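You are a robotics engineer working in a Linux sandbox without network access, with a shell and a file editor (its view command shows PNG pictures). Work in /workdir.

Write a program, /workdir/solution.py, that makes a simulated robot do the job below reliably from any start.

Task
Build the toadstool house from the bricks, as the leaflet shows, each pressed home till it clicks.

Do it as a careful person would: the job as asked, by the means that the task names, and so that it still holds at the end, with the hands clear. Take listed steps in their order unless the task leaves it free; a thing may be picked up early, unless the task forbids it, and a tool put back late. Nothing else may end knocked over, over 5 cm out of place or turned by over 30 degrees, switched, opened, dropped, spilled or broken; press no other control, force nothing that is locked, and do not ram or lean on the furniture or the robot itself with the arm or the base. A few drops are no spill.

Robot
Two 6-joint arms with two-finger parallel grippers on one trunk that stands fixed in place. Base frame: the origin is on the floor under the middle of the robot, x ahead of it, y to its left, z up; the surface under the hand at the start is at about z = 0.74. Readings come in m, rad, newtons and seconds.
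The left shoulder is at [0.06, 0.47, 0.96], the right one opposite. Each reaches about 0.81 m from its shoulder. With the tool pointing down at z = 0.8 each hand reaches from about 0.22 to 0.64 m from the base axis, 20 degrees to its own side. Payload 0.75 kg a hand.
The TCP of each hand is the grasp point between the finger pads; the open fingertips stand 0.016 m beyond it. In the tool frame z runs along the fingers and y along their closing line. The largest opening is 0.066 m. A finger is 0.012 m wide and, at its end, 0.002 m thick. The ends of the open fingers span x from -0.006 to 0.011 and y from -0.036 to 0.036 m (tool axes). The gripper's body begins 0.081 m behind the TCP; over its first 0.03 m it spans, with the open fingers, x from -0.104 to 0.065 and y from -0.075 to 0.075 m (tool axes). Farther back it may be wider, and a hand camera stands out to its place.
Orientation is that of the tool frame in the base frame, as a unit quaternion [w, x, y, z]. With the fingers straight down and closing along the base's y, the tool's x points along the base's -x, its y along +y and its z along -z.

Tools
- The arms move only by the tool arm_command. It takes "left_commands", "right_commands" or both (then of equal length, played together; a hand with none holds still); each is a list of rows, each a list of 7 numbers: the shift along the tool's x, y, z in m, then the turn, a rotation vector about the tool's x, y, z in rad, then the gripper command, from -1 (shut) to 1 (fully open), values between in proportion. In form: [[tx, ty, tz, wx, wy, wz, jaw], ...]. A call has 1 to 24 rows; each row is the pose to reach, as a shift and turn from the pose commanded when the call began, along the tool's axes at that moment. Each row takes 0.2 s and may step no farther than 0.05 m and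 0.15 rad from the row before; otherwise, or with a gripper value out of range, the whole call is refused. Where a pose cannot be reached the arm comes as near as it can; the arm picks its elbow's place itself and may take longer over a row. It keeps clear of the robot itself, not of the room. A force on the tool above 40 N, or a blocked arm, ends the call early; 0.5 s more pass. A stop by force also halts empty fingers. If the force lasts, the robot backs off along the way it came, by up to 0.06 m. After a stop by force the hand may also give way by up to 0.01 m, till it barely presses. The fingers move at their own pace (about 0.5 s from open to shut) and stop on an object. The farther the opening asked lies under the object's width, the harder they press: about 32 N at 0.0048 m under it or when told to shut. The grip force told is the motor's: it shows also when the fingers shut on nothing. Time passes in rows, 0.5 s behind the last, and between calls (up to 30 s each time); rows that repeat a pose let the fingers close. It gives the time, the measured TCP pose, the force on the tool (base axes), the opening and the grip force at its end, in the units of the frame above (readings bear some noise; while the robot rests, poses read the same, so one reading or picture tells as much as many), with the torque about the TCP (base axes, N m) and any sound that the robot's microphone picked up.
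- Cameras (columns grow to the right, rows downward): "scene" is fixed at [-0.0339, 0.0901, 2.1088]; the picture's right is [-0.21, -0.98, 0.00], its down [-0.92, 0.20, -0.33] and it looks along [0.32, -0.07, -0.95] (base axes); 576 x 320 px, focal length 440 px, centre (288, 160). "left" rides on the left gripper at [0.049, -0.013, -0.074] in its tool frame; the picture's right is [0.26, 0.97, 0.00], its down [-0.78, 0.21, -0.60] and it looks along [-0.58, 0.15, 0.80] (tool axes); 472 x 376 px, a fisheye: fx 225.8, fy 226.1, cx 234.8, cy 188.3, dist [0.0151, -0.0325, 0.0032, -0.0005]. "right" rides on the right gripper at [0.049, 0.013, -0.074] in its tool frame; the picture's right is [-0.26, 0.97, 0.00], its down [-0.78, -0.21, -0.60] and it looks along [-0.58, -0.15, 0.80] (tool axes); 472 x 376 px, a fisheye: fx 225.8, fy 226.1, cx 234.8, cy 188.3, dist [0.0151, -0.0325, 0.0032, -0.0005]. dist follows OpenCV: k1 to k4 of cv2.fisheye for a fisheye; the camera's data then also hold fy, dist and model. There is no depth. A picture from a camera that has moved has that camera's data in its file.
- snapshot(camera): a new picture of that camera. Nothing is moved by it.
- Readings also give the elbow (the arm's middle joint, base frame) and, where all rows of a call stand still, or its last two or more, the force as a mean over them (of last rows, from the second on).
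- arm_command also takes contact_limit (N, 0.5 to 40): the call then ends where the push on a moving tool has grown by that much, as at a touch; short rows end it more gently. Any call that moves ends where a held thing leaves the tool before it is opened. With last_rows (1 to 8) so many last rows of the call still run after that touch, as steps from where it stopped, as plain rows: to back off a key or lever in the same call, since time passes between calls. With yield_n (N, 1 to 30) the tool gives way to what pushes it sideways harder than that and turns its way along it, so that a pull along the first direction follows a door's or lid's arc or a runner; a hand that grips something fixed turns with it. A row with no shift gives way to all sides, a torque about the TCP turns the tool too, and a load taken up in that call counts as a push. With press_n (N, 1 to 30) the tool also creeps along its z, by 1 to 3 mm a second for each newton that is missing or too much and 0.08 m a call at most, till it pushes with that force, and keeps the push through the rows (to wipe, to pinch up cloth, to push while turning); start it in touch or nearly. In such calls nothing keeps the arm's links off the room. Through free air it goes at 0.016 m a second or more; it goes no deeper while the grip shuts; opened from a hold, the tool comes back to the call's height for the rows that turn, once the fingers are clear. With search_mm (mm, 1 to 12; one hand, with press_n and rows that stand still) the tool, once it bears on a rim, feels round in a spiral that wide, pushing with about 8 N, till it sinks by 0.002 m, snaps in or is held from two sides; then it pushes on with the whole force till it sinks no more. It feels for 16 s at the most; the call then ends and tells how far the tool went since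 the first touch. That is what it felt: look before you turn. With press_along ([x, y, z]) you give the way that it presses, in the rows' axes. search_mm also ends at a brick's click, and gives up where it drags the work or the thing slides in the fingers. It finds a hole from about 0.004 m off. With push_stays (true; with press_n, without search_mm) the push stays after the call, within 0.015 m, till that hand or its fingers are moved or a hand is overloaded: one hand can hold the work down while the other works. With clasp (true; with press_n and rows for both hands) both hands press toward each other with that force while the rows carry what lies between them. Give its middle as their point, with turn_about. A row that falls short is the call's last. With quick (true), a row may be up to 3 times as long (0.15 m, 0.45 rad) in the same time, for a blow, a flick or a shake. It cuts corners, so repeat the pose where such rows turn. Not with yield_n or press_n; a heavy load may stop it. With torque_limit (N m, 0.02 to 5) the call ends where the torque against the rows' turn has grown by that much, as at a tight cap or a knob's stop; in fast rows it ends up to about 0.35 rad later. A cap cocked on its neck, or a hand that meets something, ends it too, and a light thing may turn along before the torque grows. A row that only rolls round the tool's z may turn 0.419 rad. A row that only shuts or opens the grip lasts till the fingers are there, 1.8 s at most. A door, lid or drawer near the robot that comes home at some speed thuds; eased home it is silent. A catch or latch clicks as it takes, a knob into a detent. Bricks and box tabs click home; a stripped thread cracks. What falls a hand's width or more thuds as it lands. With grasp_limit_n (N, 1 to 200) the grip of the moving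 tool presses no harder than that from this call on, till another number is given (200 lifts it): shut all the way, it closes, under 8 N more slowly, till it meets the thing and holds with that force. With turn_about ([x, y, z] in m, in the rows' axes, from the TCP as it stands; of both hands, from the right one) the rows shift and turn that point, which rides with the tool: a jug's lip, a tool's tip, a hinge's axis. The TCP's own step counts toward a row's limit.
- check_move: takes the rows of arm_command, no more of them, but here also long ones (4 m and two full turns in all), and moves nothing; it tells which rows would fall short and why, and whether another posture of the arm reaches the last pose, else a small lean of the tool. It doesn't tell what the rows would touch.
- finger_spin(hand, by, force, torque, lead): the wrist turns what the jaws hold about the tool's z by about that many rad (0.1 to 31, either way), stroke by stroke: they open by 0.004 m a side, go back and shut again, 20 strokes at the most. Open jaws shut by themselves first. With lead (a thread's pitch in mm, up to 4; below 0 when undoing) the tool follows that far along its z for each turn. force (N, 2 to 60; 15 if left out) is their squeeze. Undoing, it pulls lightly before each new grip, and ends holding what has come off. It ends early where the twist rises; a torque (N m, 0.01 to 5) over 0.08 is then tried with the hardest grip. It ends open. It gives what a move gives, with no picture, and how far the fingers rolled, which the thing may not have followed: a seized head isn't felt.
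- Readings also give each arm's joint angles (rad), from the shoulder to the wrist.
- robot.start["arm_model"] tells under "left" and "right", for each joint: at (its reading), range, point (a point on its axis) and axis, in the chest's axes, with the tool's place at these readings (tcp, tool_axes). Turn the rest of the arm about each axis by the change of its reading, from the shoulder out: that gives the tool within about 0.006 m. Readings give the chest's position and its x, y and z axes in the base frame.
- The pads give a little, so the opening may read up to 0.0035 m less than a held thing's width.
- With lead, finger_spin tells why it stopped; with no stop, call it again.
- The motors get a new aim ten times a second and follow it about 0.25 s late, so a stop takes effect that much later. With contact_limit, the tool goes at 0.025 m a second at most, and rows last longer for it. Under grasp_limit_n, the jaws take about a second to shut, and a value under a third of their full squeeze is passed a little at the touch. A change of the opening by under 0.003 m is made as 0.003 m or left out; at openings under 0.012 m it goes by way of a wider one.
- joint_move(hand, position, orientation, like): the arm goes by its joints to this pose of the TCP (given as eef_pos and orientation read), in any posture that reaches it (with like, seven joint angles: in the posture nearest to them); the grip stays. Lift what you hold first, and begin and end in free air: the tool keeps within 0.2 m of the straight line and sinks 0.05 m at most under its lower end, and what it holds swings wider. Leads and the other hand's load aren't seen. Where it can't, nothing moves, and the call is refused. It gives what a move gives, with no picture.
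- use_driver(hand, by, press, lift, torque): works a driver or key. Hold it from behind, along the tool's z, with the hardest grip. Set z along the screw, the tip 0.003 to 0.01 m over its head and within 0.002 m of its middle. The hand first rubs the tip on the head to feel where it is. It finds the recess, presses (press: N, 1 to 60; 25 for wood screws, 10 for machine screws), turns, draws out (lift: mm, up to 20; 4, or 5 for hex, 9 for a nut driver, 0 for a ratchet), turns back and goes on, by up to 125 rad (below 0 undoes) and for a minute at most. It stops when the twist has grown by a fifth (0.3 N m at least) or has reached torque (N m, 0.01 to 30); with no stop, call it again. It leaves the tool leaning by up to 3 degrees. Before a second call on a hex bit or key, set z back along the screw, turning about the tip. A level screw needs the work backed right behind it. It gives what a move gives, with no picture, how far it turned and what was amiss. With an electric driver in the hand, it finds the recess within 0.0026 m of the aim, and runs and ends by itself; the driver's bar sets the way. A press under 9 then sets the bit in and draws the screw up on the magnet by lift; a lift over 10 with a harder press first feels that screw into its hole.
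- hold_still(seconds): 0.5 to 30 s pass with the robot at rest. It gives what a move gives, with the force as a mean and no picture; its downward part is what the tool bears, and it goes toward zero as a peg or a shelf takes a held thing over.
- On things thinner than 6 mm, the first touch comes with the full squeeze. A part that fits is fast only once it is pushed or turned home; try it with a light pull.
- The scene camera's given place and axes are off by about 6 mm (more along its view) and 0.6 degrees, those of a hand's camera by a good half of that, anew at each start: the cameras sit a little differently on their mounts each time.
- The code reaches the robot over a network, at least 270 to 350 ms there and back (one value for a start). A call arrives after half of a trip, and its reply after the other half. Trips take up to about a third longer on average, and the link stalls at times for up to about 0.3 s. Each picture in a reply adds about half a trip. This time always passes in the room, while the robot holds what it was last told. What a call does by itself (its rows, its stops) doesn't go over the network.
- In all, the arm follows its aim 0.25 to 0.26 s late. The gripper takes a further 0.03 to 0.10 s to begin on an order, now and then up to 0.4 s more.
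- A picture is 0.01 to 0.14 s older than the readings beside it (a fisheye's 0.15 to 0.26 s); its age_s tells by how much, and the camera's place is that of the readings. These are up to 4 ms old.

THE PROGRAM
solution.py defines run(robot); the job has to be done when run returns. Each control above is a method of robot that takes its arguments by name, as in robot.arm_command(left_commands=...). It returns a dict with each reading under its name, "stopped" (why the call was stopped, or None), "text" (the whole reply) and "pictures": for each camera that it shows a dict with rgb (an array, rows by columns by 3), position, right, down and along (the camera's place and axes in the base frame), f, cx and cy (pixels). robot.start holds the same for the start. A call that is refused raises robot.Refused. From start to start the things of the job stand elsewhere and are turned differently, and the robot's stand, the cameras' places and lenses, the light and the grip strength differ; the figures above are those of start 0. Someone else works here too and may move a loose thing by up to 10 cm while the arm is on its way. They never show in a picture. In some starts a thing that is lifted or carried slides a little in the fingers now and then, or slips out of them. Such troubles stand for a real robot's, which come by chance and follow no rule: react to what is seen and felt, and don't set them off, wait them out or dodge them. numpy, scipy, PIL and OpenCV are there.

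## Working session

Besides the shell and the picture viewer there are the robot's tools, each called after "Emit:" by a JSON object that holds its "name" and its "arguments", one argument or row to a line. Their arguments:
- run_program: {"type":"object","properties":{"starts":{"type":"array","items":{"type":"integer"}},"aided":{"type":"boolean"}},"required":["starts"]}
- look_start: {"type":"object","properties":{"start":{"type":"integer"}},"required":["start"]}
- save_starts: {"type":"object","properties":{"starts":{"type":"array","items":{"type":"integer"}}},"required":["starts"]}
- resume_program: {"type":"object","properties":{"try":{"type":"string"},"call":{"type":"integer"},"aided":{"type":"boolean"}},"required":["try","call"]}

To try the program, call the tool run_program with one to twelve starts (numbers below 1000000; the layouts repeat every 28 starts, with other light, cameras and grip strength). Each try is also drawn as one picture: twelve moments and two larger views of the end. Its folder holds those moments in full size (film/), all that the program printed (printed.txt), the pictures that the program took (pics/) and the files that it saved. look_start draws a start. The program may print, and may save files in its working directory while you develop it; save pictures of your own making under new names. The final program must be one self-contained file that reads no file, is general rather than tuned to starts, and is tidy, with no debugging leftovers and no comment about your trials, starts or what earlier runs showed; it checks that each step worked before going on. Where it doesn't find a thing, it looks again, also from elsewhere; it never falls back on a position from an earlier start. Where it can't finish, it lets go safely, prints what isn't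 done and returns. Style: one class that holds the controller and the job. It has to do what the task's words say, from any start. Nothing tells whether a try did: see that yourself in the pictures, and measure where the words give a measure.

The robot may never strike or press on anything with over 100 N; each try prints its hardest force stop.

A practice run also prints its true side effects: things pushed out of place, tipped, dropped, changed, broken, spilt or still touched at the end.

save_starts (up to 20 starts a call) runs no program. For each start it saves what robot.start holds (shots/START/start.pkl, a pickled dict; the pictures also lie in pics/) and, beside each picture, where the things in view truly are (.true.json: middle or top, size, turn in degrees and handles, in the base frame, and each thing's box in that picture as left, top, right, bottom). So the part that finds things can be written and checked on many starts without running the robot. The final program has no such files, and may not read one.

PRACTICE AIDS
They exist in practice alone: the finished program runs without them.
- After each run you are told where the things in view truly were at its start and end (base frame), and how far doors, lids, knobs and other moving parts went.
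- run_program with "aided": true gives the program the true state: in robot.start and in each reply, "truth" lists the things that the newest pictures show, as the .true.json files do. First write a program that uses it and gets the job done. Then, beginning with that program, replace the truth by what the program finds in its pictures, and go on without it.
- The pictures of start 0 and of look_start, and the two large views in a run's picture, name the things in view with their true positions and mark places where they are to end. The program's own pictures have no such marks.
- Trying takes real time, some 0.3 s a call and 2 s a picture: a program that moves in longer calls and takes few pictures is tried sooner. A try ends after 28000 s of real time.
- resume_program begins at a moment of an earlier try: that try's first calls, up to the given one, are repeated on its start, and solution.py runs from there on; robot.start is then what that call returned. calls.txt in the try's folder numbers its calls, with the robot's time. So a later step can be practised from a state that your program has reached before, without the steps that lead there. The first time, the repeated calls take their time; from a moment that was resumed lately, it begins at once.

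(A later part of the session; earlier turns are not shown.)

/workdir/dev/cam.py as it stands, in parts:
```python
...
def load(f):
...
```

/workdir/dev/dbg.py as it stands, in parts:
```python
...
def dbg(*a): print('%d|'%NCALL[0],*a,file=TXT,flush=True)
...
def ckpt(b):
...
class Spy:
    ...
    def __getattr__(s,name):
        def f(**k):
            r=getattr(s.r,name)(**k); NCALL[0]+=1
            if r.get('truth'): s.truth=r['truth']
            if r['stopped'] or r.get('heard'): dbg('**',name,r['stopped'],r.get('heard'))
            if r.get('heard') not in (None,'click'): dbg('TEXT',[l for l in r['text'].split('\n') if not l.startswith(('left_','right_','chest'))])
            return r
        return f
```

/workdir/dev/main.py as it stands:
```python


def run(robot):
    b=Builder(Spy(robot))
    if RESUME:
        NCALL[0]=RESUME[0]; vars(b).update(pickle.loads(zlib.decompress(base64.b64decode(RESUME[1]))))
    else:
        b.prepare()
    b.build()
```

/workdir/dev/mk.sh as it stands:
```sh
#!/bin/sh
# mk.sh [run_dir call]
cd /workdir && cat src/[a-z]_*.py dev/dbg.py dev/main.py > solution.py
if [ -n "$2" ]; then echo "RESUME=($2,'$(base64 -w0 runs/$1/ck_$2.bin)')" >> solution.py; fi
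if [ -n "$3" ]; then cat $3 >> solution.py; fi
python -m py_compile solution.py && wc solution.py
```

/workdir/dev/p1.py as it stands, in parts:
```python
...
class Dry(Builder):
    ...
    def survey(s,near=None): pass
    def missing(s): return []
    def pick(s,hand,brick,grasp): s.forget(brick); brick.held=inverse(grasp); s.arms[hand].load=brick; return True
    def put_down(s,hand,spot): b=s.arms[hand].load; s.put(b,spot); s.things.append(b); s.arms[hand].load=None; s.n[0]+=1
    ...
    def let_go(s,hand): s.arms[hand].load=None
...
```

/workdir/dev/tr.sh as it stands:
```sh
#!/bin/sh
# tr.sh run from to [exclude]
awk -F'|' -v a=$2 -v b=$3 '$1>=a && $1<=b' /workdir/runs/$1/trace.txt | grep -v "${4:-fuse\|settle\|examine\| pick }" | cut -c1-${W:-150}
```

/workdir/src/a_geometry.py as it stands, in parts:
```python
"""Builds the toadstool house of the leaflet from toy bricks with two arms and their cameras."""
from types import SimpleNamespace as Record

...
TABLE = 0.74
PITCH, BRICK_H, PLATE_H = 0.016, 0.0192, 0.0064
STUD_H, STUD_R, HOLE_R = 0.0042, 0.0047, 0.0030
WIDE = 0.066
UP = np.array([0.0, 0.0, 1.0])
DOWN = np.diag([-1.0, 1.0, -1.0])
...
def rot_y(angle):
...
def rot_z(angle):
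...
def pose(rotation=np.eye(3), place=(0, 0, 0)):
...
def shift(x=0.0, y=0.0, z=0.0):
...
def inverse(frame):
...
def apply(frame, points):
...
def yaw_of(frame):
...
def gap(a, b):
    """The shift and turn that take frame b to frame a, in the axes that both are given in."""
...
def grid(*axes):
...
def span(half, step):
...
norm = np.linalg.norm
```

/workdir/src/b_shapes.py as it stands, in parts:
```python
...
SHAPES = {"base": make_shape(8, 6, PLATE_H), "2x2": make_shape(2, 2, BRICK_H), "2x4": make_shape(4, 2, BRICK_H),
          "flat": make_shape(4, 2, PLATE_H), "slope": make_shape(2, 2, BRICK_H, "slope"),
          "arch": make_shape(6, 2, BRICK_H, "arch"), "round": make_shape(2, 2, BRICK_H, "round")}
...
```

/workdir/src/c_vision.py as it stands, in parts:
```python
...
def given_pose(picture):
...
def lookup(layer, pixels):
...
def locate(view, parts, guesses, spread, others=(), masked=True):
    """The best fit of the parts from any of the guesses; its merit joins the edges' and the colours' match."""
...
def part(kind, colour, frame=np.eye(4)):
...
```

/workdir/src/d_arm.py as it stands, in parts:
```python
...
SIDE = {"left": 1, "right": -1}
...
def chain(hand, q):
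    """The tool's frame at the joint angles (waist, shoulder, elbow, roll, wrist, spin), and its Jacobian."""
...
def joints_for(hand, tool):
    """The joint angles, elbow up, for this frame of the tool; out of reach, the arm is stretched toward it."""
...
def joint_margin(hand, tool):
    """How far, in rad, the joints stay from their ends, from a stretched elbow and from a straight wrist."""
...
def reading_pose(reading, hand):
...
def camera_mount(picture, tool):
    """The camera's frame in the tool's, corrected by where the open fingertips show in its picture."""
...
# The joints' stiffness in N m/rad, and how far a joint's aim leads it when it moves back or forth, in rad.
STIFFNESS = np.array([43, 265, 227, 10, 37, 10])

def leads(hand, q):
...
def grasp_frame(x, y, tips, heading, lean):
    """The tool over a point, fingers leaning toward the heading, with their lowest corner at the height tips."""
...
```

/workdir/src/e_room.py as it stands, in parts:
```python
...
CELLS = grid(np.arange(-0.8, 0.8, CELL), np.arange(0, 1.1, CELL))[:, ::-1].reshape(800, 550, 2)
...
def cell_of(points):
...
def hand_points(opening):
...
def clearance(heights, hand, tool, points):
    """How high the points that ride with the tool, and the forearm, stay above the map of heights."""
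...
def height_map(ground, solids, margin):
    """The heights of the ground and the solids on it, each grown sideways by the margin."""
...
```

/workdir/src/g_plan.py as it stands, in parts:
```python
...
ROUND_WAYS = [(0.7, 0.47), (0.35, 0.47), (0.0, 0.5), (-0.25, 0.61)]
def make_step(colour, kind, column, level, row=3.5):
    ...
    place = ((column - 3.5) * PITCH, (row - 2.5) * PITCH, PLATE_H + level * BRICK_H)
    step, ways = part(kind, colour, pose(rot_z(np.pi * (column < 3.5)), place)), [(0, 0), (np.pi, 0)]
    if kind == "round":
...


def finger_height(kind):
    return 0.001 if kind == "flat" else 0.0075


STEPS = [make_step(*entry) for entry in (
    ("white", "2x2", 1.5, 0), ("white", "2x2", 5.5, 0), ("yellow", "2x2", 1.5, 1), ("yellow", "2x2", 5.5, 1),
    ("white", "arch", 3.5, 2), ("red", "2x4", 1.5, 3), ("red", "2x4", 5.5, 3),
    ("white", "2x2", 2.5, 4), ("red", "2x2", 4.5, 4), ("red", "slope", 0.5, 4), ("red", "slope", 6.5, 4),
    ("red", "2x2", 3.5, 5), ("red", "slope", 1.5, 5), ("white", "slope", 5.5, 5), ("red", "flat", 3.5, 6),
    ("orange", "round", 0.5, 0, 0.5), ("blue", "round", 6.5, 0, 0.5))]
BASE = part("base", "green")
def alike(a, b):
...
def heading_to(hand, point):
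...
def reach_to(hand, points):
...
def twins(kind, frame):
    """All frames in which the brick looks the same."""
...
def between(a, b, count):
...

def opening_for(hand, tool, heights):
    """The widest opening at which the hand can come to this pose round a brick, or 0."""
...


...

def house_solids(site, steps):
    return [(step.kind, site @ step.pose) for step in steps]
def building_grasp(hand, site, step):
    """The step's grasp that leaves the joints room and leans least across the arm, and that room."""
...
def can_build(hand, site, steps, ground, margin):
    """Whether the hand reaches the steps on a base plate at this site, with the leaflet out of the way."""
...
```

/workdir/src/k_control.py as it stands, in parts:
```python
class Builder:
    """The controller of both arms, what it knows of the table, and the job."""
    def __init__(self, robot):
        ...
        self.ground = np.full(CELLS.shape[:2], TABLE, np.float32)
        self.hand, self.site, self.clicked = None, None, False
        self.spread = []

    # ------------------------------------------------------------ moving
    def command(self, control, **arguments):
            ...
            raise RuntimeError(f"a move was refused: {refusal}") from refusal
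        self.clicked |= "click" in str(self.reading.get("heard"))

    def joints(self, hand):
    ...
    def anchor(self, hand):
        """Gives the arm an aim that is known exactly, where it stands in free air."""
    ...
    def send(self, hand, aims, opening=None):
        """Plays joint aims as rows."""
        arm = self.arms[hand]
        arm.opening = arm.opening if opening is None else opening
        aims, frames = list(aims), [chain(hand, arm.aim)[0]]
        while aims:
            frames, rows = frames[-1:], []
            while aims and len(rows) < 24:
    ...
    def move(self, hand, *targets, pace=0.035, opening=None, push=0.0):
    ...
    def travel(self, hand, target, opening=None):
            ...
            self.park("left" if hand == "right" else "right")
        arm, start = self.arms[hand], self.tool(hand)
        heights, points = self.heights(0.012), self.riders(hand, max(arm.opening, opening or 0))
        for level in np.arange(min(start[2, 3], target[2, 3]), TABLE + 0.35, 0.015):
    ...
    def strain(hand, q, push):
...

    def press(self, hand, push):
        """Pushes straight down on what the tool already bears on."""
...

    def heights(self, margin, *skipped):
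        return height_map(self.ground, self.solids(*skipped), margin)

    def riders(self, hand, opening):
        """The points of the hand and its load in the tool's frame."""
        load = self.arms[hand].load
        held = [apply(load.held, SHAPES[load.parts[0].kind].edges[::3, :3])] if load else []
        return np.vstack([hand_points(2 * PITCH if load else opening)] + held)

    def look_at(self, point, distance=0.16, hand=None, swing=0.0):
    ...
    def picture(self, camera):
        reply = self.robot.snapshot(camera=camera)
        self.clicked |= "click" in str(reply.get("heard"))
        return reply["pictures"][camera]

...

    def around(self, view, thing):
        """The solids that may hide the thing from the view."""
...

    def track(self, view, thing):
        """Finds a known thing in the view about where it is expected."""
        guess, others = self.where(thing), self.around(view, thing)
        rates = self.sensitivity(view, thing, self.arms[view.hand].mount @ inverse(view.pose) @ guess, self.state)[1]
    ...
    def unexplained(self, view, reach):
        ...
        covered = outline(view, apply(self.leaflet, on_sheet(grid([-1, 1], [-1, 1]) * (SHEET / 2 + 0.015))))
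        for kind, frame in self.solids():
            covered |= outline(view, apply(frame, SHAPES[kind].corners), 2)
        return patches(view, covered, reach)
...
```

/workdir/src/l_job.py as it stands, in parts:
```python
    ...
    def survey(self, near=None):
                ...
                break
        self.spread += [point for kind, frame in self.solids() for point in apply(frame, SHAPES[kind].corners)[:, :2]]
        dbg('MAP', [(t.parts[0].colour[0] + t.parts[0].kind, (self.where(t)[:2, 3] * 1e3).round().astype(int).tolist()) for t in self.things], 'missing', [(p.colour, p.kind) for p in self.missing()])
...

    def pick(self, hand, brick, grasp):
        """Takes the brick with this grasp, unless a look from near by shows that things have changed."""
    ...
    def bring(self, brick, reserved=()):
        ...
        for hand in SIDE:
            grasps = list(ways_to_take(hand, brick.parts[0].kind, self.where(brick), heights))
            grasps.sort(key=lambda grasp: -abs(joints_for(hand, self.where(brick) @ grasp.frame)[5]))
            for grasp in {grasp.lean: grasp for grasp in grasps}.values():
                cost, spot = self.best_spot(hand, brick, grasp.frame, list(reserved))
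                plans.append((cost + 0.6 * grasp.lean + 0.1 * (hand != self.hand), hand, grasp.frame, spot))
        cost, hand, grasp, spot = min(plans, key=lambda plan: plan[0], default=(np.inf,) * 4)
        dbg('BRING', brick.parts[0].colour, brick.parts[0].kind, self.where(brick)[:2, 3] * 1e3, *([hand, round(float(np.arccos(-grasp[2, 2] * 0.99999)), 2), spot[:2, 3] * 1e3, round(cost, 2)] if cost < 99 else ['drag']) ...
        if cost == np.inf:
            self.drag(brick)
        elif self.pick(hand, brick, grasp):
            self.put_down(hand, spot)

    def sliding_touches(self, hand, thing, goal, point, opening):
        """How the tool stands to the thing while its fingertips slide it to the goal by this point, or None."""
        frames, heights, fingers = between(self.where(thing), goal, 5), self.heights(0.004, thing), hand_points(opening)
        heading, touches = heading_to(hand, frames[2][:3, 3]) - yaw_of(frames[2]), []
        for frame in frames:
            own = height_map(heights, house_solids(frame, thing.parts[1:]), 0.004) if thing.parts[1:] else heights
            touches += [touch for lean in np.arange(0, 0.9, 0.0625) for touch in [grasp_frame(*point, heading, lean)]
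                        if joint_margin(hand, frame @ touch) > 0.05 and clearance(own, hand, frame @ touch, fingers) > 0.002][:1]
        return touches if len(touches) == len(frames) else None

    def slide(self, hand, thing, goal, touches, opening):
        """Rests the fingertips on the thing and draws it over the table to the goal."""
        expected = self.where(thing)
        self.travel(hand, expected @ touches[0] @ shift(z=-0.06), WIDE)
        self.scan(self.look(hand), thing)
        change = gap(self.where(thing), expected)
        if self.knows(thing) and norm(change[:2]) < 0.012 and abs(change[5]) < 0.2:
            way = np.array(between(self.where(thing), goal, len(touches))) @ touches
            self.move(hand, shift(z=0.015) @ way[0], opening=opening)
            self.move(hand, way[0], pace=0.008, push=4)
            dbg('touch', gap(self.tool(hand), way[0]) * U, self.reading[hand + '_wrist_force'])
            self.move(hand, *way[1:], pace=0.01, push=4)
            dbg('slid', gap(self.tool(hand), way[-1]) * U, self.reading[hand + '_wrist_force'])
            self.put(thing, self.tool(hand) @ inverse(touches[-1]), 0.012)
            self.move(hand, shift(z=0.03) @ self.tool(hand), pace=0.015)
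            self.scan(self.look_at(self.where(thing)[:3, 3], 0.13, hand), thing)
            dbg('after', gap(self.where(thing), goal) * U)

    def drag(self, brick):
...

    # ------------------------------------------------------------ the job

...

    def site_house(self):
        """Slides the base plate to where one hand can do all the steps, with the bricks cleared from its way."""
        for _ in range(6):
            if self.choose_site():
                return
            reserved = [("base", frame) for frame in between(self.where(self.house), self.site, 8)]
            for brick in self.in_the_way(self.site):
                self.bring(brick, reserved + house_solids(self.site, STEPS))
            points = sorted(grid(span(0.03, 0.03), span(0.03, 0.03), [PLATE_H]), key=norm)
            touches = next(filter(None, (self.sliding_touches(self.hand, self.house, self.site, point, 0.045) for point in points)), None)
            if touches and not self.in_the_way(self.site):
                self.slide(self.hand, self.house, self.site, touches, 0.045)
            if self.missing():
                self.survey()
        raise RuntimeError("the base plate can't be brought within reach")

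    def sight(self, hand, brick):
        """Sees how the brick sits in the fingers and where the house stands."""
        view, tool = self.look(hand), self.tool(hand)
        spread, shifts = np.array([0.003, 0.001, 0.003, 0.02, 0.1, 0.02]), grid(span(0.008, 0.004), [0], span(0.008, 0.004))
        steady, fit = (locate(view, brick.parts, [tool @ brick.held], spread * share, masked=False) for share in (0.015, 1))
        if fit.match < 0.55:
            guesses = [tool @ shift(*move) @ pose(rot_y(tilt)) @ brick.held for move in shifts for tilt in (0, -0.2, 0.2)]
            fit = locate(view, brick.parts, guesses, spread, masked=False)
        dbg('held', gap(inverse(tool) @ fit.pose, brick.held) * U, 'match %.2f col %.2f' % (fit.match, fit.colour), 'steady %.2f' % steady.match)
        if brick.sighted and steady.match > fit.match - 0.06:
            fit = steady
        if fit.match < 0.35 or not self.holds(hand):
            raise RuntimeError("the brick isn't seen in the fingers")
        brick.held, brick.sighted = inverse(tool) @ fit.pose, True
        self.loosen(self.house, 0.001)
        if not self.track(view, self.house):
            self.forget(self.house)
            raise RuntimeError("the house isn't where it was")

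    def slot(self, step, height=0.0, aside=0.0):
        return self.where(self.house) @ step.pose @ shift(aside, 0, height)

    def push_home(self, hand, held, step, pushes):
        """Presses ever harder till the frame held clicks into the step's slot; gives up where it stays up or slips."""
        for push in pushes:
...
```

```bash
cd /workdir; grep -H "pop" runs/01[345]_*/trace.txt | grep -v TEXT | cut -c1-90; W=130 dev/tr.sh 015_start20 622 632 'settle\|examine\|TEXT';  W=130 dev/tr.sh 015_start20 666 680 'settle\|examine\|TEXT'; W=130 dev/tr.sh 015_start24 255 268 'settle\|examine\|TEXT'; sed -n '255,268p' runs/015_start24/calls.txt | tr '\n' ';'
```

```text
runs/014_start20/trace.txt:470| ** arm_command None pop
runs/014_start20/trace.txt:486| ** arm_command None pop
runs/015_start11/trace.txt:478| ** arm_command stopped in row 16 (left hand): the force on
runs/015_start12/trace.txt:545| ** arm_command stopped in row 9 (left hand): the force on 
runs/015_start20/trace.txt:626| ** arm_command None click, pop, pop
runs/015_start20/trace.txt:669| ** arm_command None pop
runs/015_start24/trace.txt:266| ** arm_command None pop
623| TRY 0 [ 3.5  0.9 31.5  0.7  0.4 -1. ] [0.4, 1.2, 5.5]
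624| press 13 [ 4.4  1.1 27.2  0.4 -2.1  0.2] [5.7, -1.9, 14.9]
625| press 19 [ 2.4  1.8 25.   1.1 -2.4  1.8] [7.2, -3.4, 20.7]
626| ** arm_command None click, pop, pop
626| press 25 [  3.1 -14.6  -6.2   1.7  -3.9   2.9] [8.6, -3.0, 23.6]
630| STEP 16 orange round 1042.1 
666| held [ 0.   0.  -0.1 -0.1 -0.1 -0.1] match 0.60 col 0.91 steady 0.61
666| fuse green base [ 0.1  0.3  0.1  0.1 -0.3  0.2] chi 0.7 match 0.64 col 0.85 n 817
668| ** arm_command None click
668| TRY 0 [ 1.5 -8.1 31.2  1.5 -3.5  3.9] [-0.5, 1.6, 5.5]
669| ** arm_command None pop
669| press 13 [ 14.9 -44.2   9.   -7.2 -15.1  18.5] [2.2, 0.6, 9.3]
670| ** arm_command None click
670| press 19 [ 24.  -76.4  -9.1 -14.2 -24.1  32.7] [5.3, -0.3, 18.5]
257| held [-0.3 -0.2 -1.   0.7  0.3  0.3] match 0.86 col 0.67 steady 0.25
257| fuse green base [-0.4 -0.5  0.4 -0.8  0.4 -0. ] chi 2.8 match 0.92 col 1.00 n 679
259| held [-0.1 -0.   0.1  0.2 -0.   0. ] match 0.88 col 0.65 steady 0.88
259| fuse green base [-0.  -0.3 -0.  -0.4  0.3  0. ] chi 1.4 match 0.89 col 1.00 n 548
263| TRY 0 [ 0.6  1.9 24.5 -4.6 -1.2 -1.3] [-5.1, 2.0, 8.4]
264| ** arm_command None click
264| press 13 [ 5.  11.4 -6.  -4.8 -3.7 -2. ] [9.9, -5.3, 15.7]
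266| ** arm_command None pop
268| STEP 2 white 2x2 501.4 
255 481.5 s arm_command;256 485.5 s arm_command;257 485.9 s snapshot;258 488.2 s arm_command;259 488.6 s snapshot;260 489.9 s arm_command;261 490.9 s arm_command;262 492.0 s arm_command;263 493.5 s arm_command;264 494.9 s arm_command;265 496.1 s arm_command;266 497.7 s arm_command;267 499.3 s arm_command;268 501.4 s arm_command;
```

```bash
cd /workdir; cp -r src bak/src_015; cat dev/p1.py | head -60; python - <<'E'
import re
def sub(f,a,b,n=1):
    s=open(f).read(); assert s.count(a)>=1,(f,a); assert n==0 or s.count(a)==n,(f,a,s.count(a)); open(f,'w').write(s.replace(a,b))
open('/workdir/dev/ed.py','w').write('''def sub(f,a,b,n=1):
    f='/workdir/src/'+{'a':'a_geometry','b':'b_shapes','c':'c_vision','d':'d_arm','e':'e_room','f':'f_find','g':'g_plan','k':'k_control','l':'l_job'}[f]+'.py'
    s=open(f).read(); assert s.count(a)>=1,(f,a); assert n==0 or s.count(a)==n,(f,a,s.count(a)); open(f,'w').write(s.replace(a,b))
def cut(f,a,b,new):
    f='/workdir/src/'+{'a':'a_geometry','b':'b_shapes','c':'c_vision','d':'d_arm','e':'e_room','f':'f_find','g':'g_plan','k':'k_control','l':'l_job'}[f]+'.py'
    s=open(f).read(); assert s.count(a)==1,(f,a,s.count(a)); i=s.index(a); j=s.index(b,i+1) if b else len(s); open(f,'w').write(s[:i]+new+s[j:])
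''')
E
```

```text
exec(open('dev/lib.py').read())
U=np.array([1e3]*3+[57.3]*3); ALL=pickle.load(open('dev/layouts.pkl','rb'))
def dbg(*a):
    if VERB: print(*a)
VERB=len(sys.argv)==2
class Dry(Builder):
    """Planner only: motions are teleports."""
    def survey(s,near=None): pass
    def missing(s): return []
    def pick(s,hand,brick,grasp): s.forget(brick); brick.held=inverse(grasp); s.arms[hand].load=brick; return True
    def put_down(s,hand,spot): b=s.arms[hand].load; s.put(b,spot); s.things.append(b); s.arms[hand].load=None; s.n[0]+=1
    def slide(s,hand,thing,goal,touch,opening): s.n[1+(thing is s.house)]+=1; s.d+=(thing is s.house)*norm(gap(goal,s.where(thing))[:2]); s.put(thing,goal)
    def fit_on(s,*a): pass
    def let_go(s,hand): s.arms[hand].load=None
for st in map(int,sys.argv[1:]):
    start=pickle.load(open(f'shots/{st}/start.pkl','rb')); b=Dry(Record(start=start)); b.n=[0,0,0]; b.d=0; t0=time.time()
    b.leaflet=find_leaflet(make_view(start['pictures']['scene'])); b.ground=ground_with(b.leaflet); T=list(ALL[st]); rng=np.random.default_rng(st)
    for s_ in STEPS:
        if sum(t[:2]==(s_.colour,s_.kind) for t in T)<sum(alike(s_,x) for x in STEPS):
            while True:
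                xy=np.array([t[2] for t in T]); p=xy[rng.integers(len(xy))]*0.5+xy[rng.integers(len(xy))]*0.5+rng.normal(0,0.02,2)
                if all(norm(p-t[2])>0.035+norm(SHAPES[t[1]].half) for t in T): break
            T.append((s_.colour,s_.kind,p,rng.uniform(0,6)))
    for c,k,xy,yaw in T:
        t=b.house if k=='base' else b.new_thing([part(k,c)],np.eye(4)); b.put(t,on_table(xy,yaw)); t.sure=True; b.things.append(t)
    b.spread+=[p for k,f in b.solids() for p in apply(f,SHAPES[k].corners)[:,:2]]
    try:
        for step in STEPS:
            for _ in range(3):
                if any(step is x for x in b.steps_left()): dbg('STEP',step.colour,step.kind); b.add_brick(step)
            if any(step is x for x in b.steps_left()): raise RuntimeError('loop '+step.kind)
        res='ok'
    except RuntimeError as e: res=str(e)
    print(st,res,b.hand,b.where(b.house)[:2,3]*1e3,'r %.2f'%reach_to(b.hand or 'left',b.where(b.house)[:3,3]),'relay/drag/slide',b.n,'%.2f'%b.d,'t %.0f'%(time.time()-t0),flush=True)
```

```bash
cd /workdir; cat > /tmp/e1.py <<'E'
exec(open('/workdir/dev/ed.py').read())
sub('d','[43, 265, 227, 10, 37, 10]','[43, 265, 227, 11.5, 37, 10]')
cut('g','    step, ways = part(kind','def finger_height','''    step = part(kind, colour, pose(rot_z(np.pi * (column < 3.5)), place))
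    step.ways = [(0, 0), (np.pi, 0)]
    if kind == "round":
        step.ways = [(np.sign(place[0]) * (np.pi / 2 + inward), lean) for inward, lean in ROUND_WAYS]
    step.grasps = [grasp_frame(0, 0, finger_height(kind), heading, lean) for heading, lean in step.ways]
    return step


''')
cut('g','def opening_for','def house_solids','''def opening_for(hand, tool, heights, askew=False):
    """The widest opening at which the hand can come to this pose round a brick, or 0."""
    if joint_margin(hand, tool) > 0:
        for opening in (0.056,) if askew else (0.048, 0.042, 0.038):
            points = hand_points(opening)
            if min(clearance(heights, hand, tool @ shift(z=-back), points) for back in (0, 0.02)) > 0:
                return opening
    return 0


def ways_to_take(hand, kind, frame, heights):
    """The grasps by which the hand can take a brick: the tool in its frame, before and after the fingers turn it."""
    shape, far = SHAPES[kind], reach_to(hand, frame[:3, 3])
    for skew, lean in grid([0, 0.15, -0.15, 0.3, -0.3], [0, 0.2, 0.38, 0.54, 0.68, 0.85]):
        for x in {0, (PITCH - shape.half[0]).round(3) * (lean > 0.5)}:
            for yaw in np.arange(0, 6.2, min(shape.period, np.pi)) if far + x < 0.61 + 0.2 * lean else ():
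                before = pose(rot_z(yaw)) @ grasp_frame(x, 0, finger_height(kind), skew, lean)
                after = pose(rot_z(yaw)) @ grasp_frame(x, 0, finger_height(kind), skew * (kind == "round"), lean)
                if opening_for(hand, frame @ before, heights, not np.allclose(before, after)):
                    yield Record(lean=lean, skew=abs(skew), before=before, after=after)


def stud_pairs(kind, heading, point):
    """The pairs of studs that the fingertips can rest on, those nearest to this heading and point first."""
    studs, pairs = SHAPES[kind].studs + STUD_H * UP, []
    for a, b in zip(*np.triu_indices(len(studs), 1)):
        apart, middle = studs[b] - studs[a], (studs[a] + studs[b]) / 2
        swing = (np.arctan2(apart[1], apart[0]) - heading) % np.pi - np.pi / 2
        if norm(apart) < 0.059:
            pairs.append(Record(place=middle + 0.003 * rot_z(heading + swing)[:, 0], heading=heading + swing,
                                opening=norm(apart) - 0.0025,
                                cost=2 * abs(swing) + 120 * norm(middle[:2] - point) - 20 * norm(apart)))
    return sorted(pairs, key=lambda pair: pair.cost)


def touch_on(hand, frame, pair, leans, heights):
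    """The tool, in the thing's frame, with its fingertips on the studs at the first lean that will do, or None."""
    points = hand_points(pair.opening)
    for lean in leans:
        touch = grasp_frame(*pair.place, pair.heading, lean)
        if joint_margin(hand, frame @ touch) > 0.05 and clearance(heights, hand, frame @ touch, points) > 0.001:
            return touch
    return None


''')

sub('k','''        self.hand, self.site, self.clicked = None, None, False
        self.spread = []
''','''        self.hand, self.site, self.clicked, self.popped = None, None, False, False
        self.spread, self.unfound = [], 0
''')
sub('k','''        self.clicked |= "click" in str(self.reading.get("heard"))
''','''        self.listen(self.reading)

    def listen(self, reply):
        self.clicked |= "click" in str(reply.get("heard"))
        self.popped |= "pop" in str(reply.get("heard"))
''')
sub('k','''        self.clicked |= "click" in str(reply.get("heard"))
        return reply["pictures"][camera]''','''        self.listen(reply)
        return reply["pictures"][camera]''')
sub('k','''        arm, start = self.arms[hand], self.tool(hand)
        heights, points''','''        arm = self.arms[hand]
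        if not arm.anchored:
            self.anchor(hand)
        start, opening = self.tool(hand), None if arm.load else opening
        heights, points''')
cut('k','    def press(self, hand, push)','    # -----','''    def press(self, hand, start, push):
        """Pushes straight down on what the tool bears on, and keeps the tool over where it was at the joint angles start."""
        q = self.joints(hand)
        tool, rates = chain(hand, q)
        q += 1.5 * np.linalg.solve(rates, gap(chain(hand, start)[0], tool) * (1, 1, 0, 1, 1, 1))
        back, forth = leads(hand, q)
        end = q + (back + forth) / 2 + self.strain(hand, q, push)
        end[1] += (forth - back)[1] / 2
        self.send(hand, np.linspace(self.arms[hand].aim, end, 4)[1:])

''')
cut('k','    def heights(self','    def riders','''    def heights(self, margin, *skipped):
        """The map of heights; a house that has been lost may stand anywhere round its last place."""
        heights = height_map(self.ground, self.solids(*skipped), margin)
        if self.house.parts[1:] and not self.knows(self.house):
            top = TABLE + max(p.pose[2, 3] for p in self.house.parts) + BRICK_H + STUD_H
            heights = np.maximum(heights, top * (norm(CELLS - self.where(self.house)[:2, 3], axis=2) < 0.18))
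        return heights.astype(np.float32)

''')
sub('k','''        for kind, frame in self.solids():
            covered |=''','''        for kind, frame in self.solids() + self.loads():
            covered |=''')
cut('k','    def around(self','    def track','''    def loads(self):
        return [(arm.load.parts[0].kind, self.tool(hand) @ arm.load.held) for hand, arm in self.arms.items() if arm.load]

    def around(self, thing):
        """The solids that may hide the thing from a hand's camera."""
        place = self.where(thing)[:2, 3]
        return self.loads() + [(kind, frame) for kind, frame in self.solids(thing)
                               if norm(frame[:2, 3] - place) < 0.08 + frame[2, 3] - TABLE]

''')
sub('k','self.around(view, thing)','self.around(thing)',0)

sub('l','''        self.spread += [point''','''        self.unfound = len(self.missing())
        self.spread += [point''')
cut('l','    def pick(self','    def let_go','''    def pick(self, hand, brick, before, after):
        """Takes the brick with this grasp, unless a look from near by shows that things have changed."""
        kind, expected = brick.parts[0].kind, self.where(brick)
        self.travel(hand, expected @ before @ shift(z=-0.04), WIDE)
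        self.scan(self.look(hand), brick)
        change, tool = gap(self.where(brick), expected), self.where(brick) @ before
        if not self.knows(brick) or brick.parts[0].kind != kind or norm(change[:2]) > 0.015 or abs(change[5]) > 0.3:
            return False
        opening = opening_for(hand, tool, self.heights(0.003, brick), not np.allclose(before, after))
        if not opening:
            return False
        self.move(hand, tool @ shift(z=-0.025), opening=opening)
        self.move(hand, tool, pace=0.012)
        for _ in range(2):
            error = gap(self.tool(hand), tool)
            dbg('pick', kind, opening, error * U)
            if norm(error[:2]) > 0.003 or abs(error[2]) > 0.25 * finger_height(kind) + 0.0005:
                self.move(hand, tool, pace=0.012)
        self.loosen(brick, 0.01)
        self.grip(hand, brick, self.where(brick), after)
        self.move(hand, shift(z=0.03) @ self.tool(hand), pace=0.015)
        return True

    def grip(self, hand, brick, frame, grasp):
        """Shuts the fingers on the brick that stands at the frame; their pads centre it and square it up."""
        found = inverse(self.tool(hand)) @ frame
        tilt = np.arctan2(found[0, 2], found[2, 2]) - np.arctan2(grasp[2, 0], grasp[2, 2])
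        brick.held, brick.sighted = pose(rot_y(tilt) @ grasp[:3, :3].T, found[:3, 3] * (1, 0, 1)), False
        self.send(hand, [self.arms[hand].aim], 0)
        if not self.holds(hand):
            raise RuntimeError("the fingers shut on nothing")
        self.forget(brick)
        self.arms[hand].load = brick

''')
cut('l','''            grasps = list(ways_to_take(hand''','    # ------------------------------------------------------------ the job','''            grasps = list(ways_to_take(hand, brick.parts[0].kind, self.where(brick), heights))
            grasps.sort(key=lambda grasp: (-grasp.skew, -abs(joints_for(hand, self.where(brick) @ grasp.before)[5])))
            for grasp in {grasp.lean: grasp for grasp in grasps}.values():
                cost, spot = self.best_spot(hand, brick, grasp.after, list(reserved))
                plans.append((cost + 0.6 * grasp.lean + 3 * grasp.skew + 0.1 * (hand != self.hand), hand, grasp, spot))
        cost, hand, grasp, spot = min(plans, key=lambda plan: plan[0], default=(np.inf,) * 4)
        dbg('BRING', brick.parts[0].colour, brick.parts[0].kind, self.where(brick)[:2, 3] * 1e3, *([hand, grasp.lean, grasp.skew, spot[:2, 3] * 1e3, round(cost, 2)] if cost < 99 else ['drag']))
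        if cost == np.inf:
            self.drag(brick)
        elif self.pick(hand, brick, grasp.before, grasp.after):
            self.put_down(hand, spot)

    def ways_to_slide(self, hand, thing, goal):
        """The opening, and the tool in the thing's frame along the way, by which the fingertips can slide it to the goal."""
        frames, heights, kind = between(self.where(thing), goal, 5), self.heights(0.004, thing), thing.parts[0].kind
        maps = [np.maximum(heights, height_map(self.ground, house_solids(frame, thing.parts[1:]), 0.004)) for frame in frames]
        heading, back = heading_to(hand, frames[2][:3, 3]) - yaw_of(frames[2]), (inverse(goal) @ frames[0])[:2, 3]
        for pair in stud_pairs(kind, heading, 0.4 * SHAPES[kind].height * back / (norm(back) + 0.001)):
            touches = []
            for frame, heights in zip(frames, maps):
                touches.append(touch_on(hand, frame, pair, np.arange(0, 0.9, 0.0625), heights))
                if touches[-1] is None:
                    break
            else:
                yield Record(opening=pair.opening, touches=np.array(touches))

    def slide(self, hand, thing, goal, way):
        """Rests the fingertips on the thing and draws it over the table to the goal."""
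        expected = self.where(thing)
        self.travel(hand, expected @ way.touches[0] @ shift(z=-0.06), WIDE)
        self.scan(self.look(hand), thing)
        change = gap(self.where(thing), expected)
        if self.knows(thing) and norm(change[:2]) < 0.012 and abs(change[5]) < 0.2:
            tools = shift(z=-0.002) @ np.array(between(self.where(thing), goal, len(way.touches))) @ way.touches
            self.move(hand, shift(z=0.017) @ tools[0], opening=way.opening)
            self.move(hand, tools[0], pace=0.008, push=5)
            dbg('touch', way.opening, gap(self.tool(hand), tools[0]) * U, self.reading[hand + '_wrist_force'])
            self.move(hand, *tools[1:], pace=0.01, push=5)
            dbg('slid', gap(self.tool(hand), tools[-1]) * U, self.reading[hand + '_wrist_force'])
            self.put(thing, self.tool(hand) @ inverse(way.touches[-1]), 0.012)
            self.move(hand, shift(z=0.03) @ self.tool(hand), pace=0.015)
            self.scan(self.look_at(self.where(thing)[:3, 3], 0.13, hand), thing)
            dbg('after', gap(self.where(thing), goal) * U)

    def drag(self, brick):
        """Slides a brick that no hand can grip to the nearest place where one can."""
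        start, shape, heights = self.where(brick), SHAPES[brick.parts[0].kind], self.heights(0.004, brick)
        hand, plans = min(SIDE, key=lambda name: reach_to(name, start[:3, 3])), []
        body, table = shape.edges[::4, :3], self.table()
        for length, angle in grid(np.arange(0.03, 0.16, 0.02), np.arange(0, 6.2, np.pi / 8)):
            goal = shift(length * np.cos(angle), length * np.sin(angle)) @ start
            bumps = sum(lookup(heights, cell_of(apply(frame, body))).max() > TABLE + 0.001 for frame in between(start, goal, 7)[1:])
            if lookup(table, cell_of(goal[:3, 3])):
                plans.append((bumps + 5 * length + 25 * max(reach_to(hand, goal[:3, 3]), 0.57), goal))
        for _, goal in sorted(plans, key=lambda plan: plan[0])[:12]:
            for way in self.ways_to_slide(hand, brick, goal):
                dbg('DRAG', hand, start[:2, 3] * 1e3, goal[:2, 3] * 1e3, np.arccos(-way.touches[0][2, 2] * 0.99999))
                return self.slide(hand, brick, goal, way)
        raise RuntimeError(f"the {brick.parts[0].colour} {brick.parts[0].kind} can't be reached")

''')
cut('l','    def site_house(self)',None,'''    def site_house(self):
        """Slides the base plate to where one hand can do all the steps, with the bricks cleared from its way."""
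        for attempt in range(8):
            if self.choose_site():
                return
            reserved = [("base", frame) for frame in between(self.where(self.house), self.site, 8)]
            for brick in self.in_the_way(self.site):
                if self.knows(brick):
                    self.bring(brick, reserved + house_solids(self.site, STEPS))
            ways = list(islice(self.ways_to_slide(self.hand, self.house, self.site), 1 + 2 * attempt))
            if ways and self.knows(self.house) and not self.in_the_way(self.site):
                self.slide(self.hand, self.house, self.site, ways[-1])
            self.find(BASE)
            if can_build(self.hand, self.where(self.house), self.steps_left(), self.ground, 0.08):
                return
        raise RuntimeError("the base plate can't be brought within reach")

    def sight(self, hand, brick):
        """Sees how the brick sits in the fingers, and tells whether the house stands on the table where it was."""
        view, tool = self.look(hand), self.tool(hand)
        loose, guess = np.array([0.003, 0.001, 0.003, 0.02, 0.1, 0.02]), tool @ brick.held
        steady, shifted, tilted = (locate(view, brick.parts, [guess], loose * share, masked=False)
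                                   for share in (0.015, (1, 1, 1, 0.1, 0.015, 0.5), 1))
        if max(shifted.match, tilted.match) < 0.55:
            guesses = [tool @ shift(x, 0, z) @ pose(rot_y(tilt)) @ brick.held
                       for x, z, tilt in grid(span(0.008, 0.004), span(0.008, 0.004), span(0.2, 0.2))]
            tilted = locate(view, brick.parts, guesses, loose, masked=False)
        fits = ((steady, 0.05 if brick.sighted else -1), (shifted, 0), (tilted, -0.07))
        fit = max(fits, key=lambda entry: entry[0].match + entry[1])[0]
        dbg('held', gap(inverse(tool) @ fit.pose, brick.held) * U, 'match %.2f %.2f %.2f' % (steady.match, shifted.match, tilted.match), 'tilted by', gap(tilted.pose, fit.pose) * U)
        if fit.match < 0.35 or not self.holds(hand):
            raise RuntimeError("the brick isn't seen in the fingers")
        brick.held, brick.sighted = inverse(tool) @ fit.pose, True
        self.loosen(self.house, 0.001)
        return self.track(view, self.house)

    def expect_house(self, seen):
        if not seen:
            self.forget(self.house)
            raise RuntimeError("the house isn't where it was")

    def slot(self, step, height=0.0, aside=0.0):
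        return self.where(self.house) @ step.pose @ shift(aside, 0, height)

    def height(self, hand, held, step):
        """How far the frame that rides with the tool is above the step's slot."""
        return (self.tool(hand) @ held)[2, 3] - self.slot(step)[2, 3]

    def push_home(self, hand, held, step, hardest):
        """Comes down and presses ever harder till the frame held clicks into the slot; gives up where it stays up or slips."""
        self.clicked, push = False, 7
        self.loosen(self.house, 0.003)
        try:
            self.lower(hand, self.height(hand, held, step) - 0.0035, push)
            start = self.joints(hand)
            while True:
                dbg('TRY' if push == 7 else 'press', round(push), gap(inverse(self.slot(step)) @ self.tool(hand) @ held, np.eye(4)) * U * 10, self.reading[hand + '_wrist_force'])
                height = self.height(hand, held, step)
                more = min(6, hardest - push, FORCE_LIMIT - norm(self.reading[hand + "_wrist_force"]))
                self.clicked &= height < 0.0015
                if self.clicked or more < 1.5 or height < -0.0018 or (height > 0.0035 and push > 18):
                    break
                push += more
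                self.press(hand, start, push)
        except RuntimeError as stop:
            print(f"While pressing: {stop}")
        self.rest(hand)
        return bool(self.clicked and self.height(hand, held, step) < 0.0022)

    def sits(self, hand, brick, step):
        """Whether the brick has taken hold of its studs: it is seen sunk onto them, or the house comes up with it."""
        if self.height(hand, brick.held, step) < 0.0033 and self.sight(hand, brick):
            dbg('sunk', gap(inverse(self.slot(step)) @ self.tool(hand) @ brick.held, np.eye(4)) * U * 10)
            if self.height(hand, brick.held, step) < 0.0031:
                return True
        touch = self.tool(hand)
        self.move(hand, shift(z=0.0085 - self.height(hand, brick.held, step)) @ touch, pace=0.006)
        if self.sight(hand, brick):
            return False
        dbg('LIFTED')
        self.move(hand, touch, pace=0.004, push=4)
        return True

    def seen_home(self, hand, step):
        """Whether the hand's camera shows the step's brick down on its seat."""
        view = self.look(hand)
        self.loosen(self.house, 0.003)
        self.expect_house(self.track(view, self.house))
        others = house_solids(self.where(self.house), [p for p in self.house.parts if p is not step])
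        fit = locate(view, [part(step.kind, step.colour)], [self.slot(step, height) for height in (0, 0.002, 0.004)],
                     [5e-5, 5e-5, 0.002, 0.001, 0.001, 0.001], others)
        dbg('seat', gap(fit.pose, self.slot(step)) * U, 'match %.2f col %.2f n %d' % (fit.match, fit.colour, fit.count))
        return bool(fit.match > 0.3 and gap(fit.pose, self.slot(step))[2] < 0.0015)

    def thumb(self, hand, step, along):
        """Presses on the brick's studs with the fingertips; tells whether it was heard, and felt, to be home."""
        lower = [p for p in self.house.parts if abs(p.pose[2, 3] - step.pose[2, 3]) > 0.001 and p is not step]
        heights = height_map(self.ground, self.solids(self.house) + house_solids(self.where(self.house), lower), 0.002)
        point = (along * (SHAPES[step.kind].half[0] - PITCH), 0)
        ways = [(pair, touch) for heading, lean in step.ways for pair in stud_pairs(step.kind, heading, point)[:3]
                for touch in [touch_on(hand, self.slot(step), pair, [lean], heights)] if touch is not None]
        if not ways:
            return False, False
        pair, touch = min(ways, key=lambda way: way[0].cost + 0.3 * norm(
            (joints_for(hand, self.slot(step) @ way[1]) - self.joints(hand))[[3, 5]]))
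        held = inverse(touch) @ shift(z=-0.001)
        self.travel(hand, self.slot(step, 0.035) @ touch, WIDE)
        self.expect_house(self.track(self.look(hand), self.house))
        self.move(hand, self.slot(step, 0.02) @ touch, opening=pair.opening)
        self.move(hand, self.slot(step, 0.008) @ touch, pace=0.008)
        self.settle(hand, held, self.slot(step, 0.002), 0.0007)
        dbg('THUMB', step.colour, step.kind, pair.place * 1e3, round(pair.heading, 2), round(pair.opening, 4))
        heard = self.push_home(hand, held, step, 40)
        felt = bool(self.height(hand, held, step) < 0.0015)
        dbg('thumbed', heard, self.height(hand, held, step) * 1e3)
        self.move(hand, self.slot(step, 0.015) @ touch, pace=0.012)
        self.move(hand, self.slot(step, 0.035) @ touch, opening=WIDE)
        return heard, felt

    def make_sure(self, hand, step, heard):
        """Thumbs the brick till two of three tell that it is home: the click, the picture and the fingertips."""
        seen = self.seen_home(hand, step)
        for along in (0, 0.6, -0.6):
            if heard and seen:
                return True
            clicked, felt = self.thumb(hand, step, along)
            heard, seen = heard or clicked, self.seen_home(hand, step)
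            if heard + seen + felt >= 2:
                return True
        return False

    def fit_on(self, hand, brick, step):
        """Sets the brick onto its studs and presses it home; one that doesn't go on is lifted and tried again."""
        reach = SHAPES[step.kind].half[0] + 0.001
        aside = 0.0025 * any(p.kind != "round" and abs(apart[2]) < 0.001 and norm(apart[:2]) < reach + SHAPES[p.kind].half[0]
                             for p in self.house.parts for apart in [gap(p.pose, step.pose)])
        self.travel(hand, self.slot(step, 0.032, aside) @ inverse(brick.held))
        self.expect_house(self.sight(hand, brick))
        way = [self.slot(step, 0.028, aside), self.slot(step, 0.012, aside), self.slot(step, 0.0075)]
        self.move(hand, *way @ inverse(brick.held), pace=0.01)
        self.expect_house(self.sight(hand, brick))
        for attempt in range(12):
            if self.arms[hand].load:
                offset = pose(place=0.0005 * (attempt > 2) * rot_z(2.4 * attempt)[:, 0])
                self.settle(hand, brick.held, self.slot(step, 0.004) @ offset)
            else:
                dbg('AGAIN')
                grasp = building_grasp(hand, self.where(self.house), step)[0]
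                self.move(hand, self.slot(step, 0.03) @ grasp, opening=0.042)
                self.move(hand, self.slot(step, 0.0035) @ grasp, pace=0.008)
                self.grip(hand, brick, self.slot(step, 0.0035), grasp)
            heard = self.push_home(hand, brick.held, step, 25 if step.pose[2, 3] < BRICK_H else 35)
            if heard or self.sits(hand, brick, step):
                self.house.parts = self.house.parts + [step]
                self.let_go(hand)
                if self.make_sure(hand, step, heard):
                    return
                self.house.parts = self.house.parts[:-1]
        raise RuntimeError("the brick doesn't go onto its studs")

    def find(self, wanted):
        """Looks again for all that has got lost, and makes sure of the base plate and the part wanted."""
        def lacking():
            return not self.knows(self.house) or not any(alike(wanted, thing.parts[0]) for thing in self.things)

        if lacking() or len(self.missing()) > self.unfound:
            self.survey()
        if lacking():
            raise RuntimeError(f"the {wanted.colour} {wanted.kind} isn't found" if self.knows(self.house) else "the base plate isn't found")

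    def add_brick(self, step):
        """Does one step of the leaflet."""
        for _ in range(12):
            self.find(step)
            if self.hand is None or not can_build(self.hand, self.where(self.house), self.steps_left(), self.ground, 0.02):
                self.scene()
                self.site_house()
                continue
            self.site = self.where(self.house)
            fitting = sorted((brick for brick in self.bricks() if alike(step, brick.parts[0])),
                             key=lambda brick: norm(gap(self.where(brick), self.site)[:2]) + reach_to(self.hand, self.where(brick)[:3, 3]).clip(0.57))
            grasps = [self.direct_grasp(step.kind, self.where(brick), step, self.heights(0.004, brick)) for brick in fitting]
            brick, grasp = next(((b, g) for b, g in zip(fitting, grasps) if g is not None), (fitting[0], None))
            grown = height_map(self.ground, house_solids(self.site, self.house.parts + [step]), 0.008)
            trapped = [other for other in self.bricks() if other is not brick and not any(
                any(ways_to_take(hand, other.parts[0].kind, self.where(other), grown)) for hand in SIDE)]
            if trapped:
                self.bring(trapped[0], house_solids(self.site, STEPS))
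            elif grasp is None:
                self.bring(brick)
            elif self.pick(self.hand, brick, grasp, grasp):
                wanted = inverse(building_grasp(self.hand, self.site, step)[0])
                brick.held = min(twins(step.kind, brick.held), key=lambda held: norm(gap(held, wanted)))
                return self.fit_on(self.hand, brick, step)
        raise RuntimeError("the brick can't be fetched")

    def firm_up(self):
        """Presses once more on all that is on top, after a brick has been heard to pop loose."""
        self.popped = False
        for step, along in ((STEPS[-3], 1), (STEPS[-3], -1), (STEPS[-2], 0), (STEPS[-1], 0)):
            self.find(BASE)
            self.thumb(self.hand, step, along)

    def recover(self):
        """Frees both hands after a mishap; a brick that is still held is set down."""
        for hand, arm in self.arms.items():
            if arm.load and not self.holds(hand):
                arm.load = None
            if self.tool(hand)[2, 3] < TABLE + 0.2:
                self.rest(hand, None if arm.load else max(arm.opening, 0.042))
                self.move(hand, shift(z=0.035) @ self.tool(hand), pace=0.012)
            if arm.load:
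                if not self.knows(self.house):
                    self.survey()
                spot = self.best_spot(hand, arm.load, inverse(arm.load.held), house_solids(self.where(self.house), STEPS))[1]
                self.put_down(hand, self.where(arm.load) if spot is None else spot)

    def prepare(self):
        """Finds how each hand's camera sits, by the fingertips against the brightest of three backgrounds."""
        for hand, arm in self.arms.items():
            picture, tool = self.robot.start["pictures"][hand], reading_pose(self.robot.start, hand)
            images = [picture["rgb"]]
            self.anchor(hand)
            for _ in range(2):
                self.move(hand, shift(-0.03, 0.075 * SIDE[hand]) @ self.tool(hand), opening=WIDE)
                images.append(self.picture(hand)["rgb"])
            arm.mount = camera_mount(dict(picture, rgb=np.max(images, 0)), tool)
            dbg('mount', gap(arm.mount, inverse(tool) @ given_pose(picture)) * U)

    def attempt(self, *actions):
        """Does the actions in turn; tells whether that went without a mishap."""
        try:
            for action in actions:
                action()
        except (RuntimeError, ValueError) as mishap:
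            print(f"With {len(self.house.parts) - 1} of {len(STEPS)} bricks built in: {mishap}")
            dbg('MISHAP', mishap, traceback.format_exc() if isinstance(mishap, ValueError) else '')
            return False
        return True

    def build(self):
        mishaps = 0
        while self.steps_left() and mishaps < 6:
            step = self.steps_left()[0]
            dbg('STEP', len(self.house.parts), step.colour, step.kind, self.reading['time_s'], ckpt(self))
            mishaps = 0 if self.attempt(*[self.recover] * bool(mishaps), lambda: self.add_brick(step)) else mishaps + 1
        dbg('FINAL', self.popped, ckpt(self), setattr(self, 'popped', True))
        for _ in range(3):
            if self.popped and not self.steps_left() and not self.attempt(self.firm_up):
                self.attempt(self.recover)
        self.attempt(self.recover)
        for hand in SIDE:
            self.attempt(lambda: self.park(hand))
        print("Not built in: " + ", ".join(f"{s.colour} {s.kind}" for s in self.steps_left()) if self.steps_left() else "The house is built.")
''')
sub('a','from types import','from itertools import islice\nfrom types import')
sub('a','WIDE = 0.066\n','WIDE, FORCE_LIMIT = 0.066, 36\n')
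E
python /tmp/e1.py
python - <<'E'
s=open('/workdir/dev/dbg.py').read()
s=s.replace("            if r.get('truth')","            if name!='snapshot' and s.b: LOG.append((NCALL[0],{h:(r[h+'_joint angles'],r[h+'_eef_pos'],r[h+'_orientation'],r[h+'_wrist_force'],r[h+'_gripper_width'],None if s.b.arms[h].aim is None else list(s.b.arms[h].aim)) for h in SIDE}))\n            if r.get('truth')")
s=s.replace("s.r=r;","s.r=r; s.b=None;")
s=s.replace("            if r.get('heard') not in (None,'click'): dbg('TEXT',[l for l in r['text'].split('\\n') if not l.startswith(('left_','right_','chest'))])\n","")
open('/workdir/dev/dbg.py','w').write(s)
open('/workdir/dev/main.py','w').write('''

def run(robot):
    b=Builder(Spy(robot)); b.robot.b=b
    try:
        if RESUME:
            NCALL[0]=RESUME[0]; vars(b).update(pickle.loads(zlib.decompress(base64.b64decode(RESUME[1]))))
        else:
            b.prepare()
        b.build()
    finally:
        pickle.dump(LOG,open('log.pkl','wb'))
''')
s=open('/workdir/dev/p1.py').read()
s=s.replace("def pick(s,hand,brick,grasp): s.forget(brick); brick.held=inverse(grasp);","def scene(s): pass\n    def pick(s,hand,brick,before,grasp): s.forget(brick); s.sk+=not np.allclose(before,grasp); brick.held=inverse(grasp);")
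s=s.replace("def slide(s,hand,thing,goal,touch,opening)","def slide(s,hand,thing,goal,way)").replace("def fit_on(s,*a): pass","def fit_on(s,hand,brick,step): s.house.parts=s.house.parts+[step]; s.arms[hand].load=None").replace("b.d=0;","b.d=0; b.sk=0;").replace("b.n,","b.n,'skew',b.sk,")
open('/workdir/dev/p1.py','w').write(s)
E
dev/mk.sh; export OMP_NUM_THREADS=1 OPENBLAS_NUM_THREADS=1; (python dev/p1.py $(seq 0 13) > /tmp/pa.txt 2>&1 &  python dev/p1.py $(seq 14 27) > /tmp/pb.txt 2>&1; wait); cat /tmp/pa.txt /tmp/pb.txt
```

```text
 1661 10737 90958 solution.py
0 ok right [ 440. -100.] r 0.53 relay/drag/slide [10, 0, 1] skew 0 0.11 t 3
1 ok right [ 400. -120.] r 0.49 relay/drag/slide [10, 0, 1] skew 0 0.05 t 3
2 ok left [460. 180.] r 0.49 relay/drag/slide [9, 0, 1] skew 0 0.19 t 3
3 ok left [480. 200.] r 0.50 relay/drag/slide [8, 0, 1] skew 0 0.18 t 3
4 ok left [460. 120.] r 0.53 relay/drag/slide [8, 0, 1] skew 0 0.07 t 3
5 ok left [414.  56.] r 0.54 relay/drag/slide [10, 0, 0] skew 0 0.00 t 3
6 ok right [ 420. -100.] r 0.52 relay/drag/slide [8, 0, 1] skew 0 0.16 t 4
7 the red slope can't be reached left [460. 120.] r 0.53 relay/drag/slide [6, 0, 1] skew 0 0.05 t 2
8 ok right [ 400. -100.] r 0.50 relay/drag/slide [15, 0, 1] skew 0 0.07 t 4
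9 ok left [420.  80.] r 0.53 relay/drag/slide [9, 0, 1] skew 0 0.04 t 3
10 ok left [397. 103.] r 0.50 relay/drag/slide [10, 0, 0] skew 1 0.00 t 3
11 ok left [420. 180.] r 0.46 relay/drag/slide [10, 0, 1] skew 0 0.18 t 3
12 ok left [440. 160.] r 0.49 relay/drag/slide [12, 0, 1] skew 0 0.16 t 3
13 ok left [520. 300.] r 0.49 relay/drag/slide [8, 0, 1] skew 0 0.24 t 3
14 ok left [460. 120.] r 0.53 relay/drag/slide [10, 0, 1] skew 0 0.09 t 3
15 ok left [380. 200.] r 0.42 relay/drag/slide [9, 0, 1] skew 0 0.22 t 3
16 ok left [340.  20.] r 0.53 relay/drag/slide [9, 0, 1] skew 0 0.14 t 4
17 ok right [ 500. -200.] r 0.52 relay/drag/slide [10, 0, 1] skew 0 0.18 t 3
18 ok right [ 480. -140.] r 0.53 relay/drag/slide [19, 0, 1] skew 2 0.15 t 11
19 ok right [ 440. -120.] r 0.52 relay/drag/slide [11, 0, 1] skew 0 0.06 t 3
20 ok left [396. 280.] r 0.39 relay/drag/slide [9, 0, 0] skew 0 0.00 t 3
21 ok left [540. 240.] r 0.53 relay/drag/slide [11, 1, 1] skew 0 0.15 t 3
22 ok left [420.  80.] r 0.53 relay/drag/slide [9, 0, 1] skew 0 0.11 t 3
23 ok left [440. 180.] r 0.48 relay/drag/slide [5, 0, 1] skew 0 0.24 t 3
24 the red slope can't be reached left [560. 280.] r 0.53 relay/drag/slide [2, 0, 1] skew 0 0.24 t 1
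25 ok right [ 480. -140.] r 0.53 relay/drag/slide [10, 0, 1] skew 0 0.08 t 3
26 ok left [435.  72.] r 0.55 relay/drag/slide [10, 1, 0] skew 0 0.00 t 3
27 ok left [400.  60.] r 0.53 relay/drag/slide [8, 0, 1] skew 0 0.12 t 3
```

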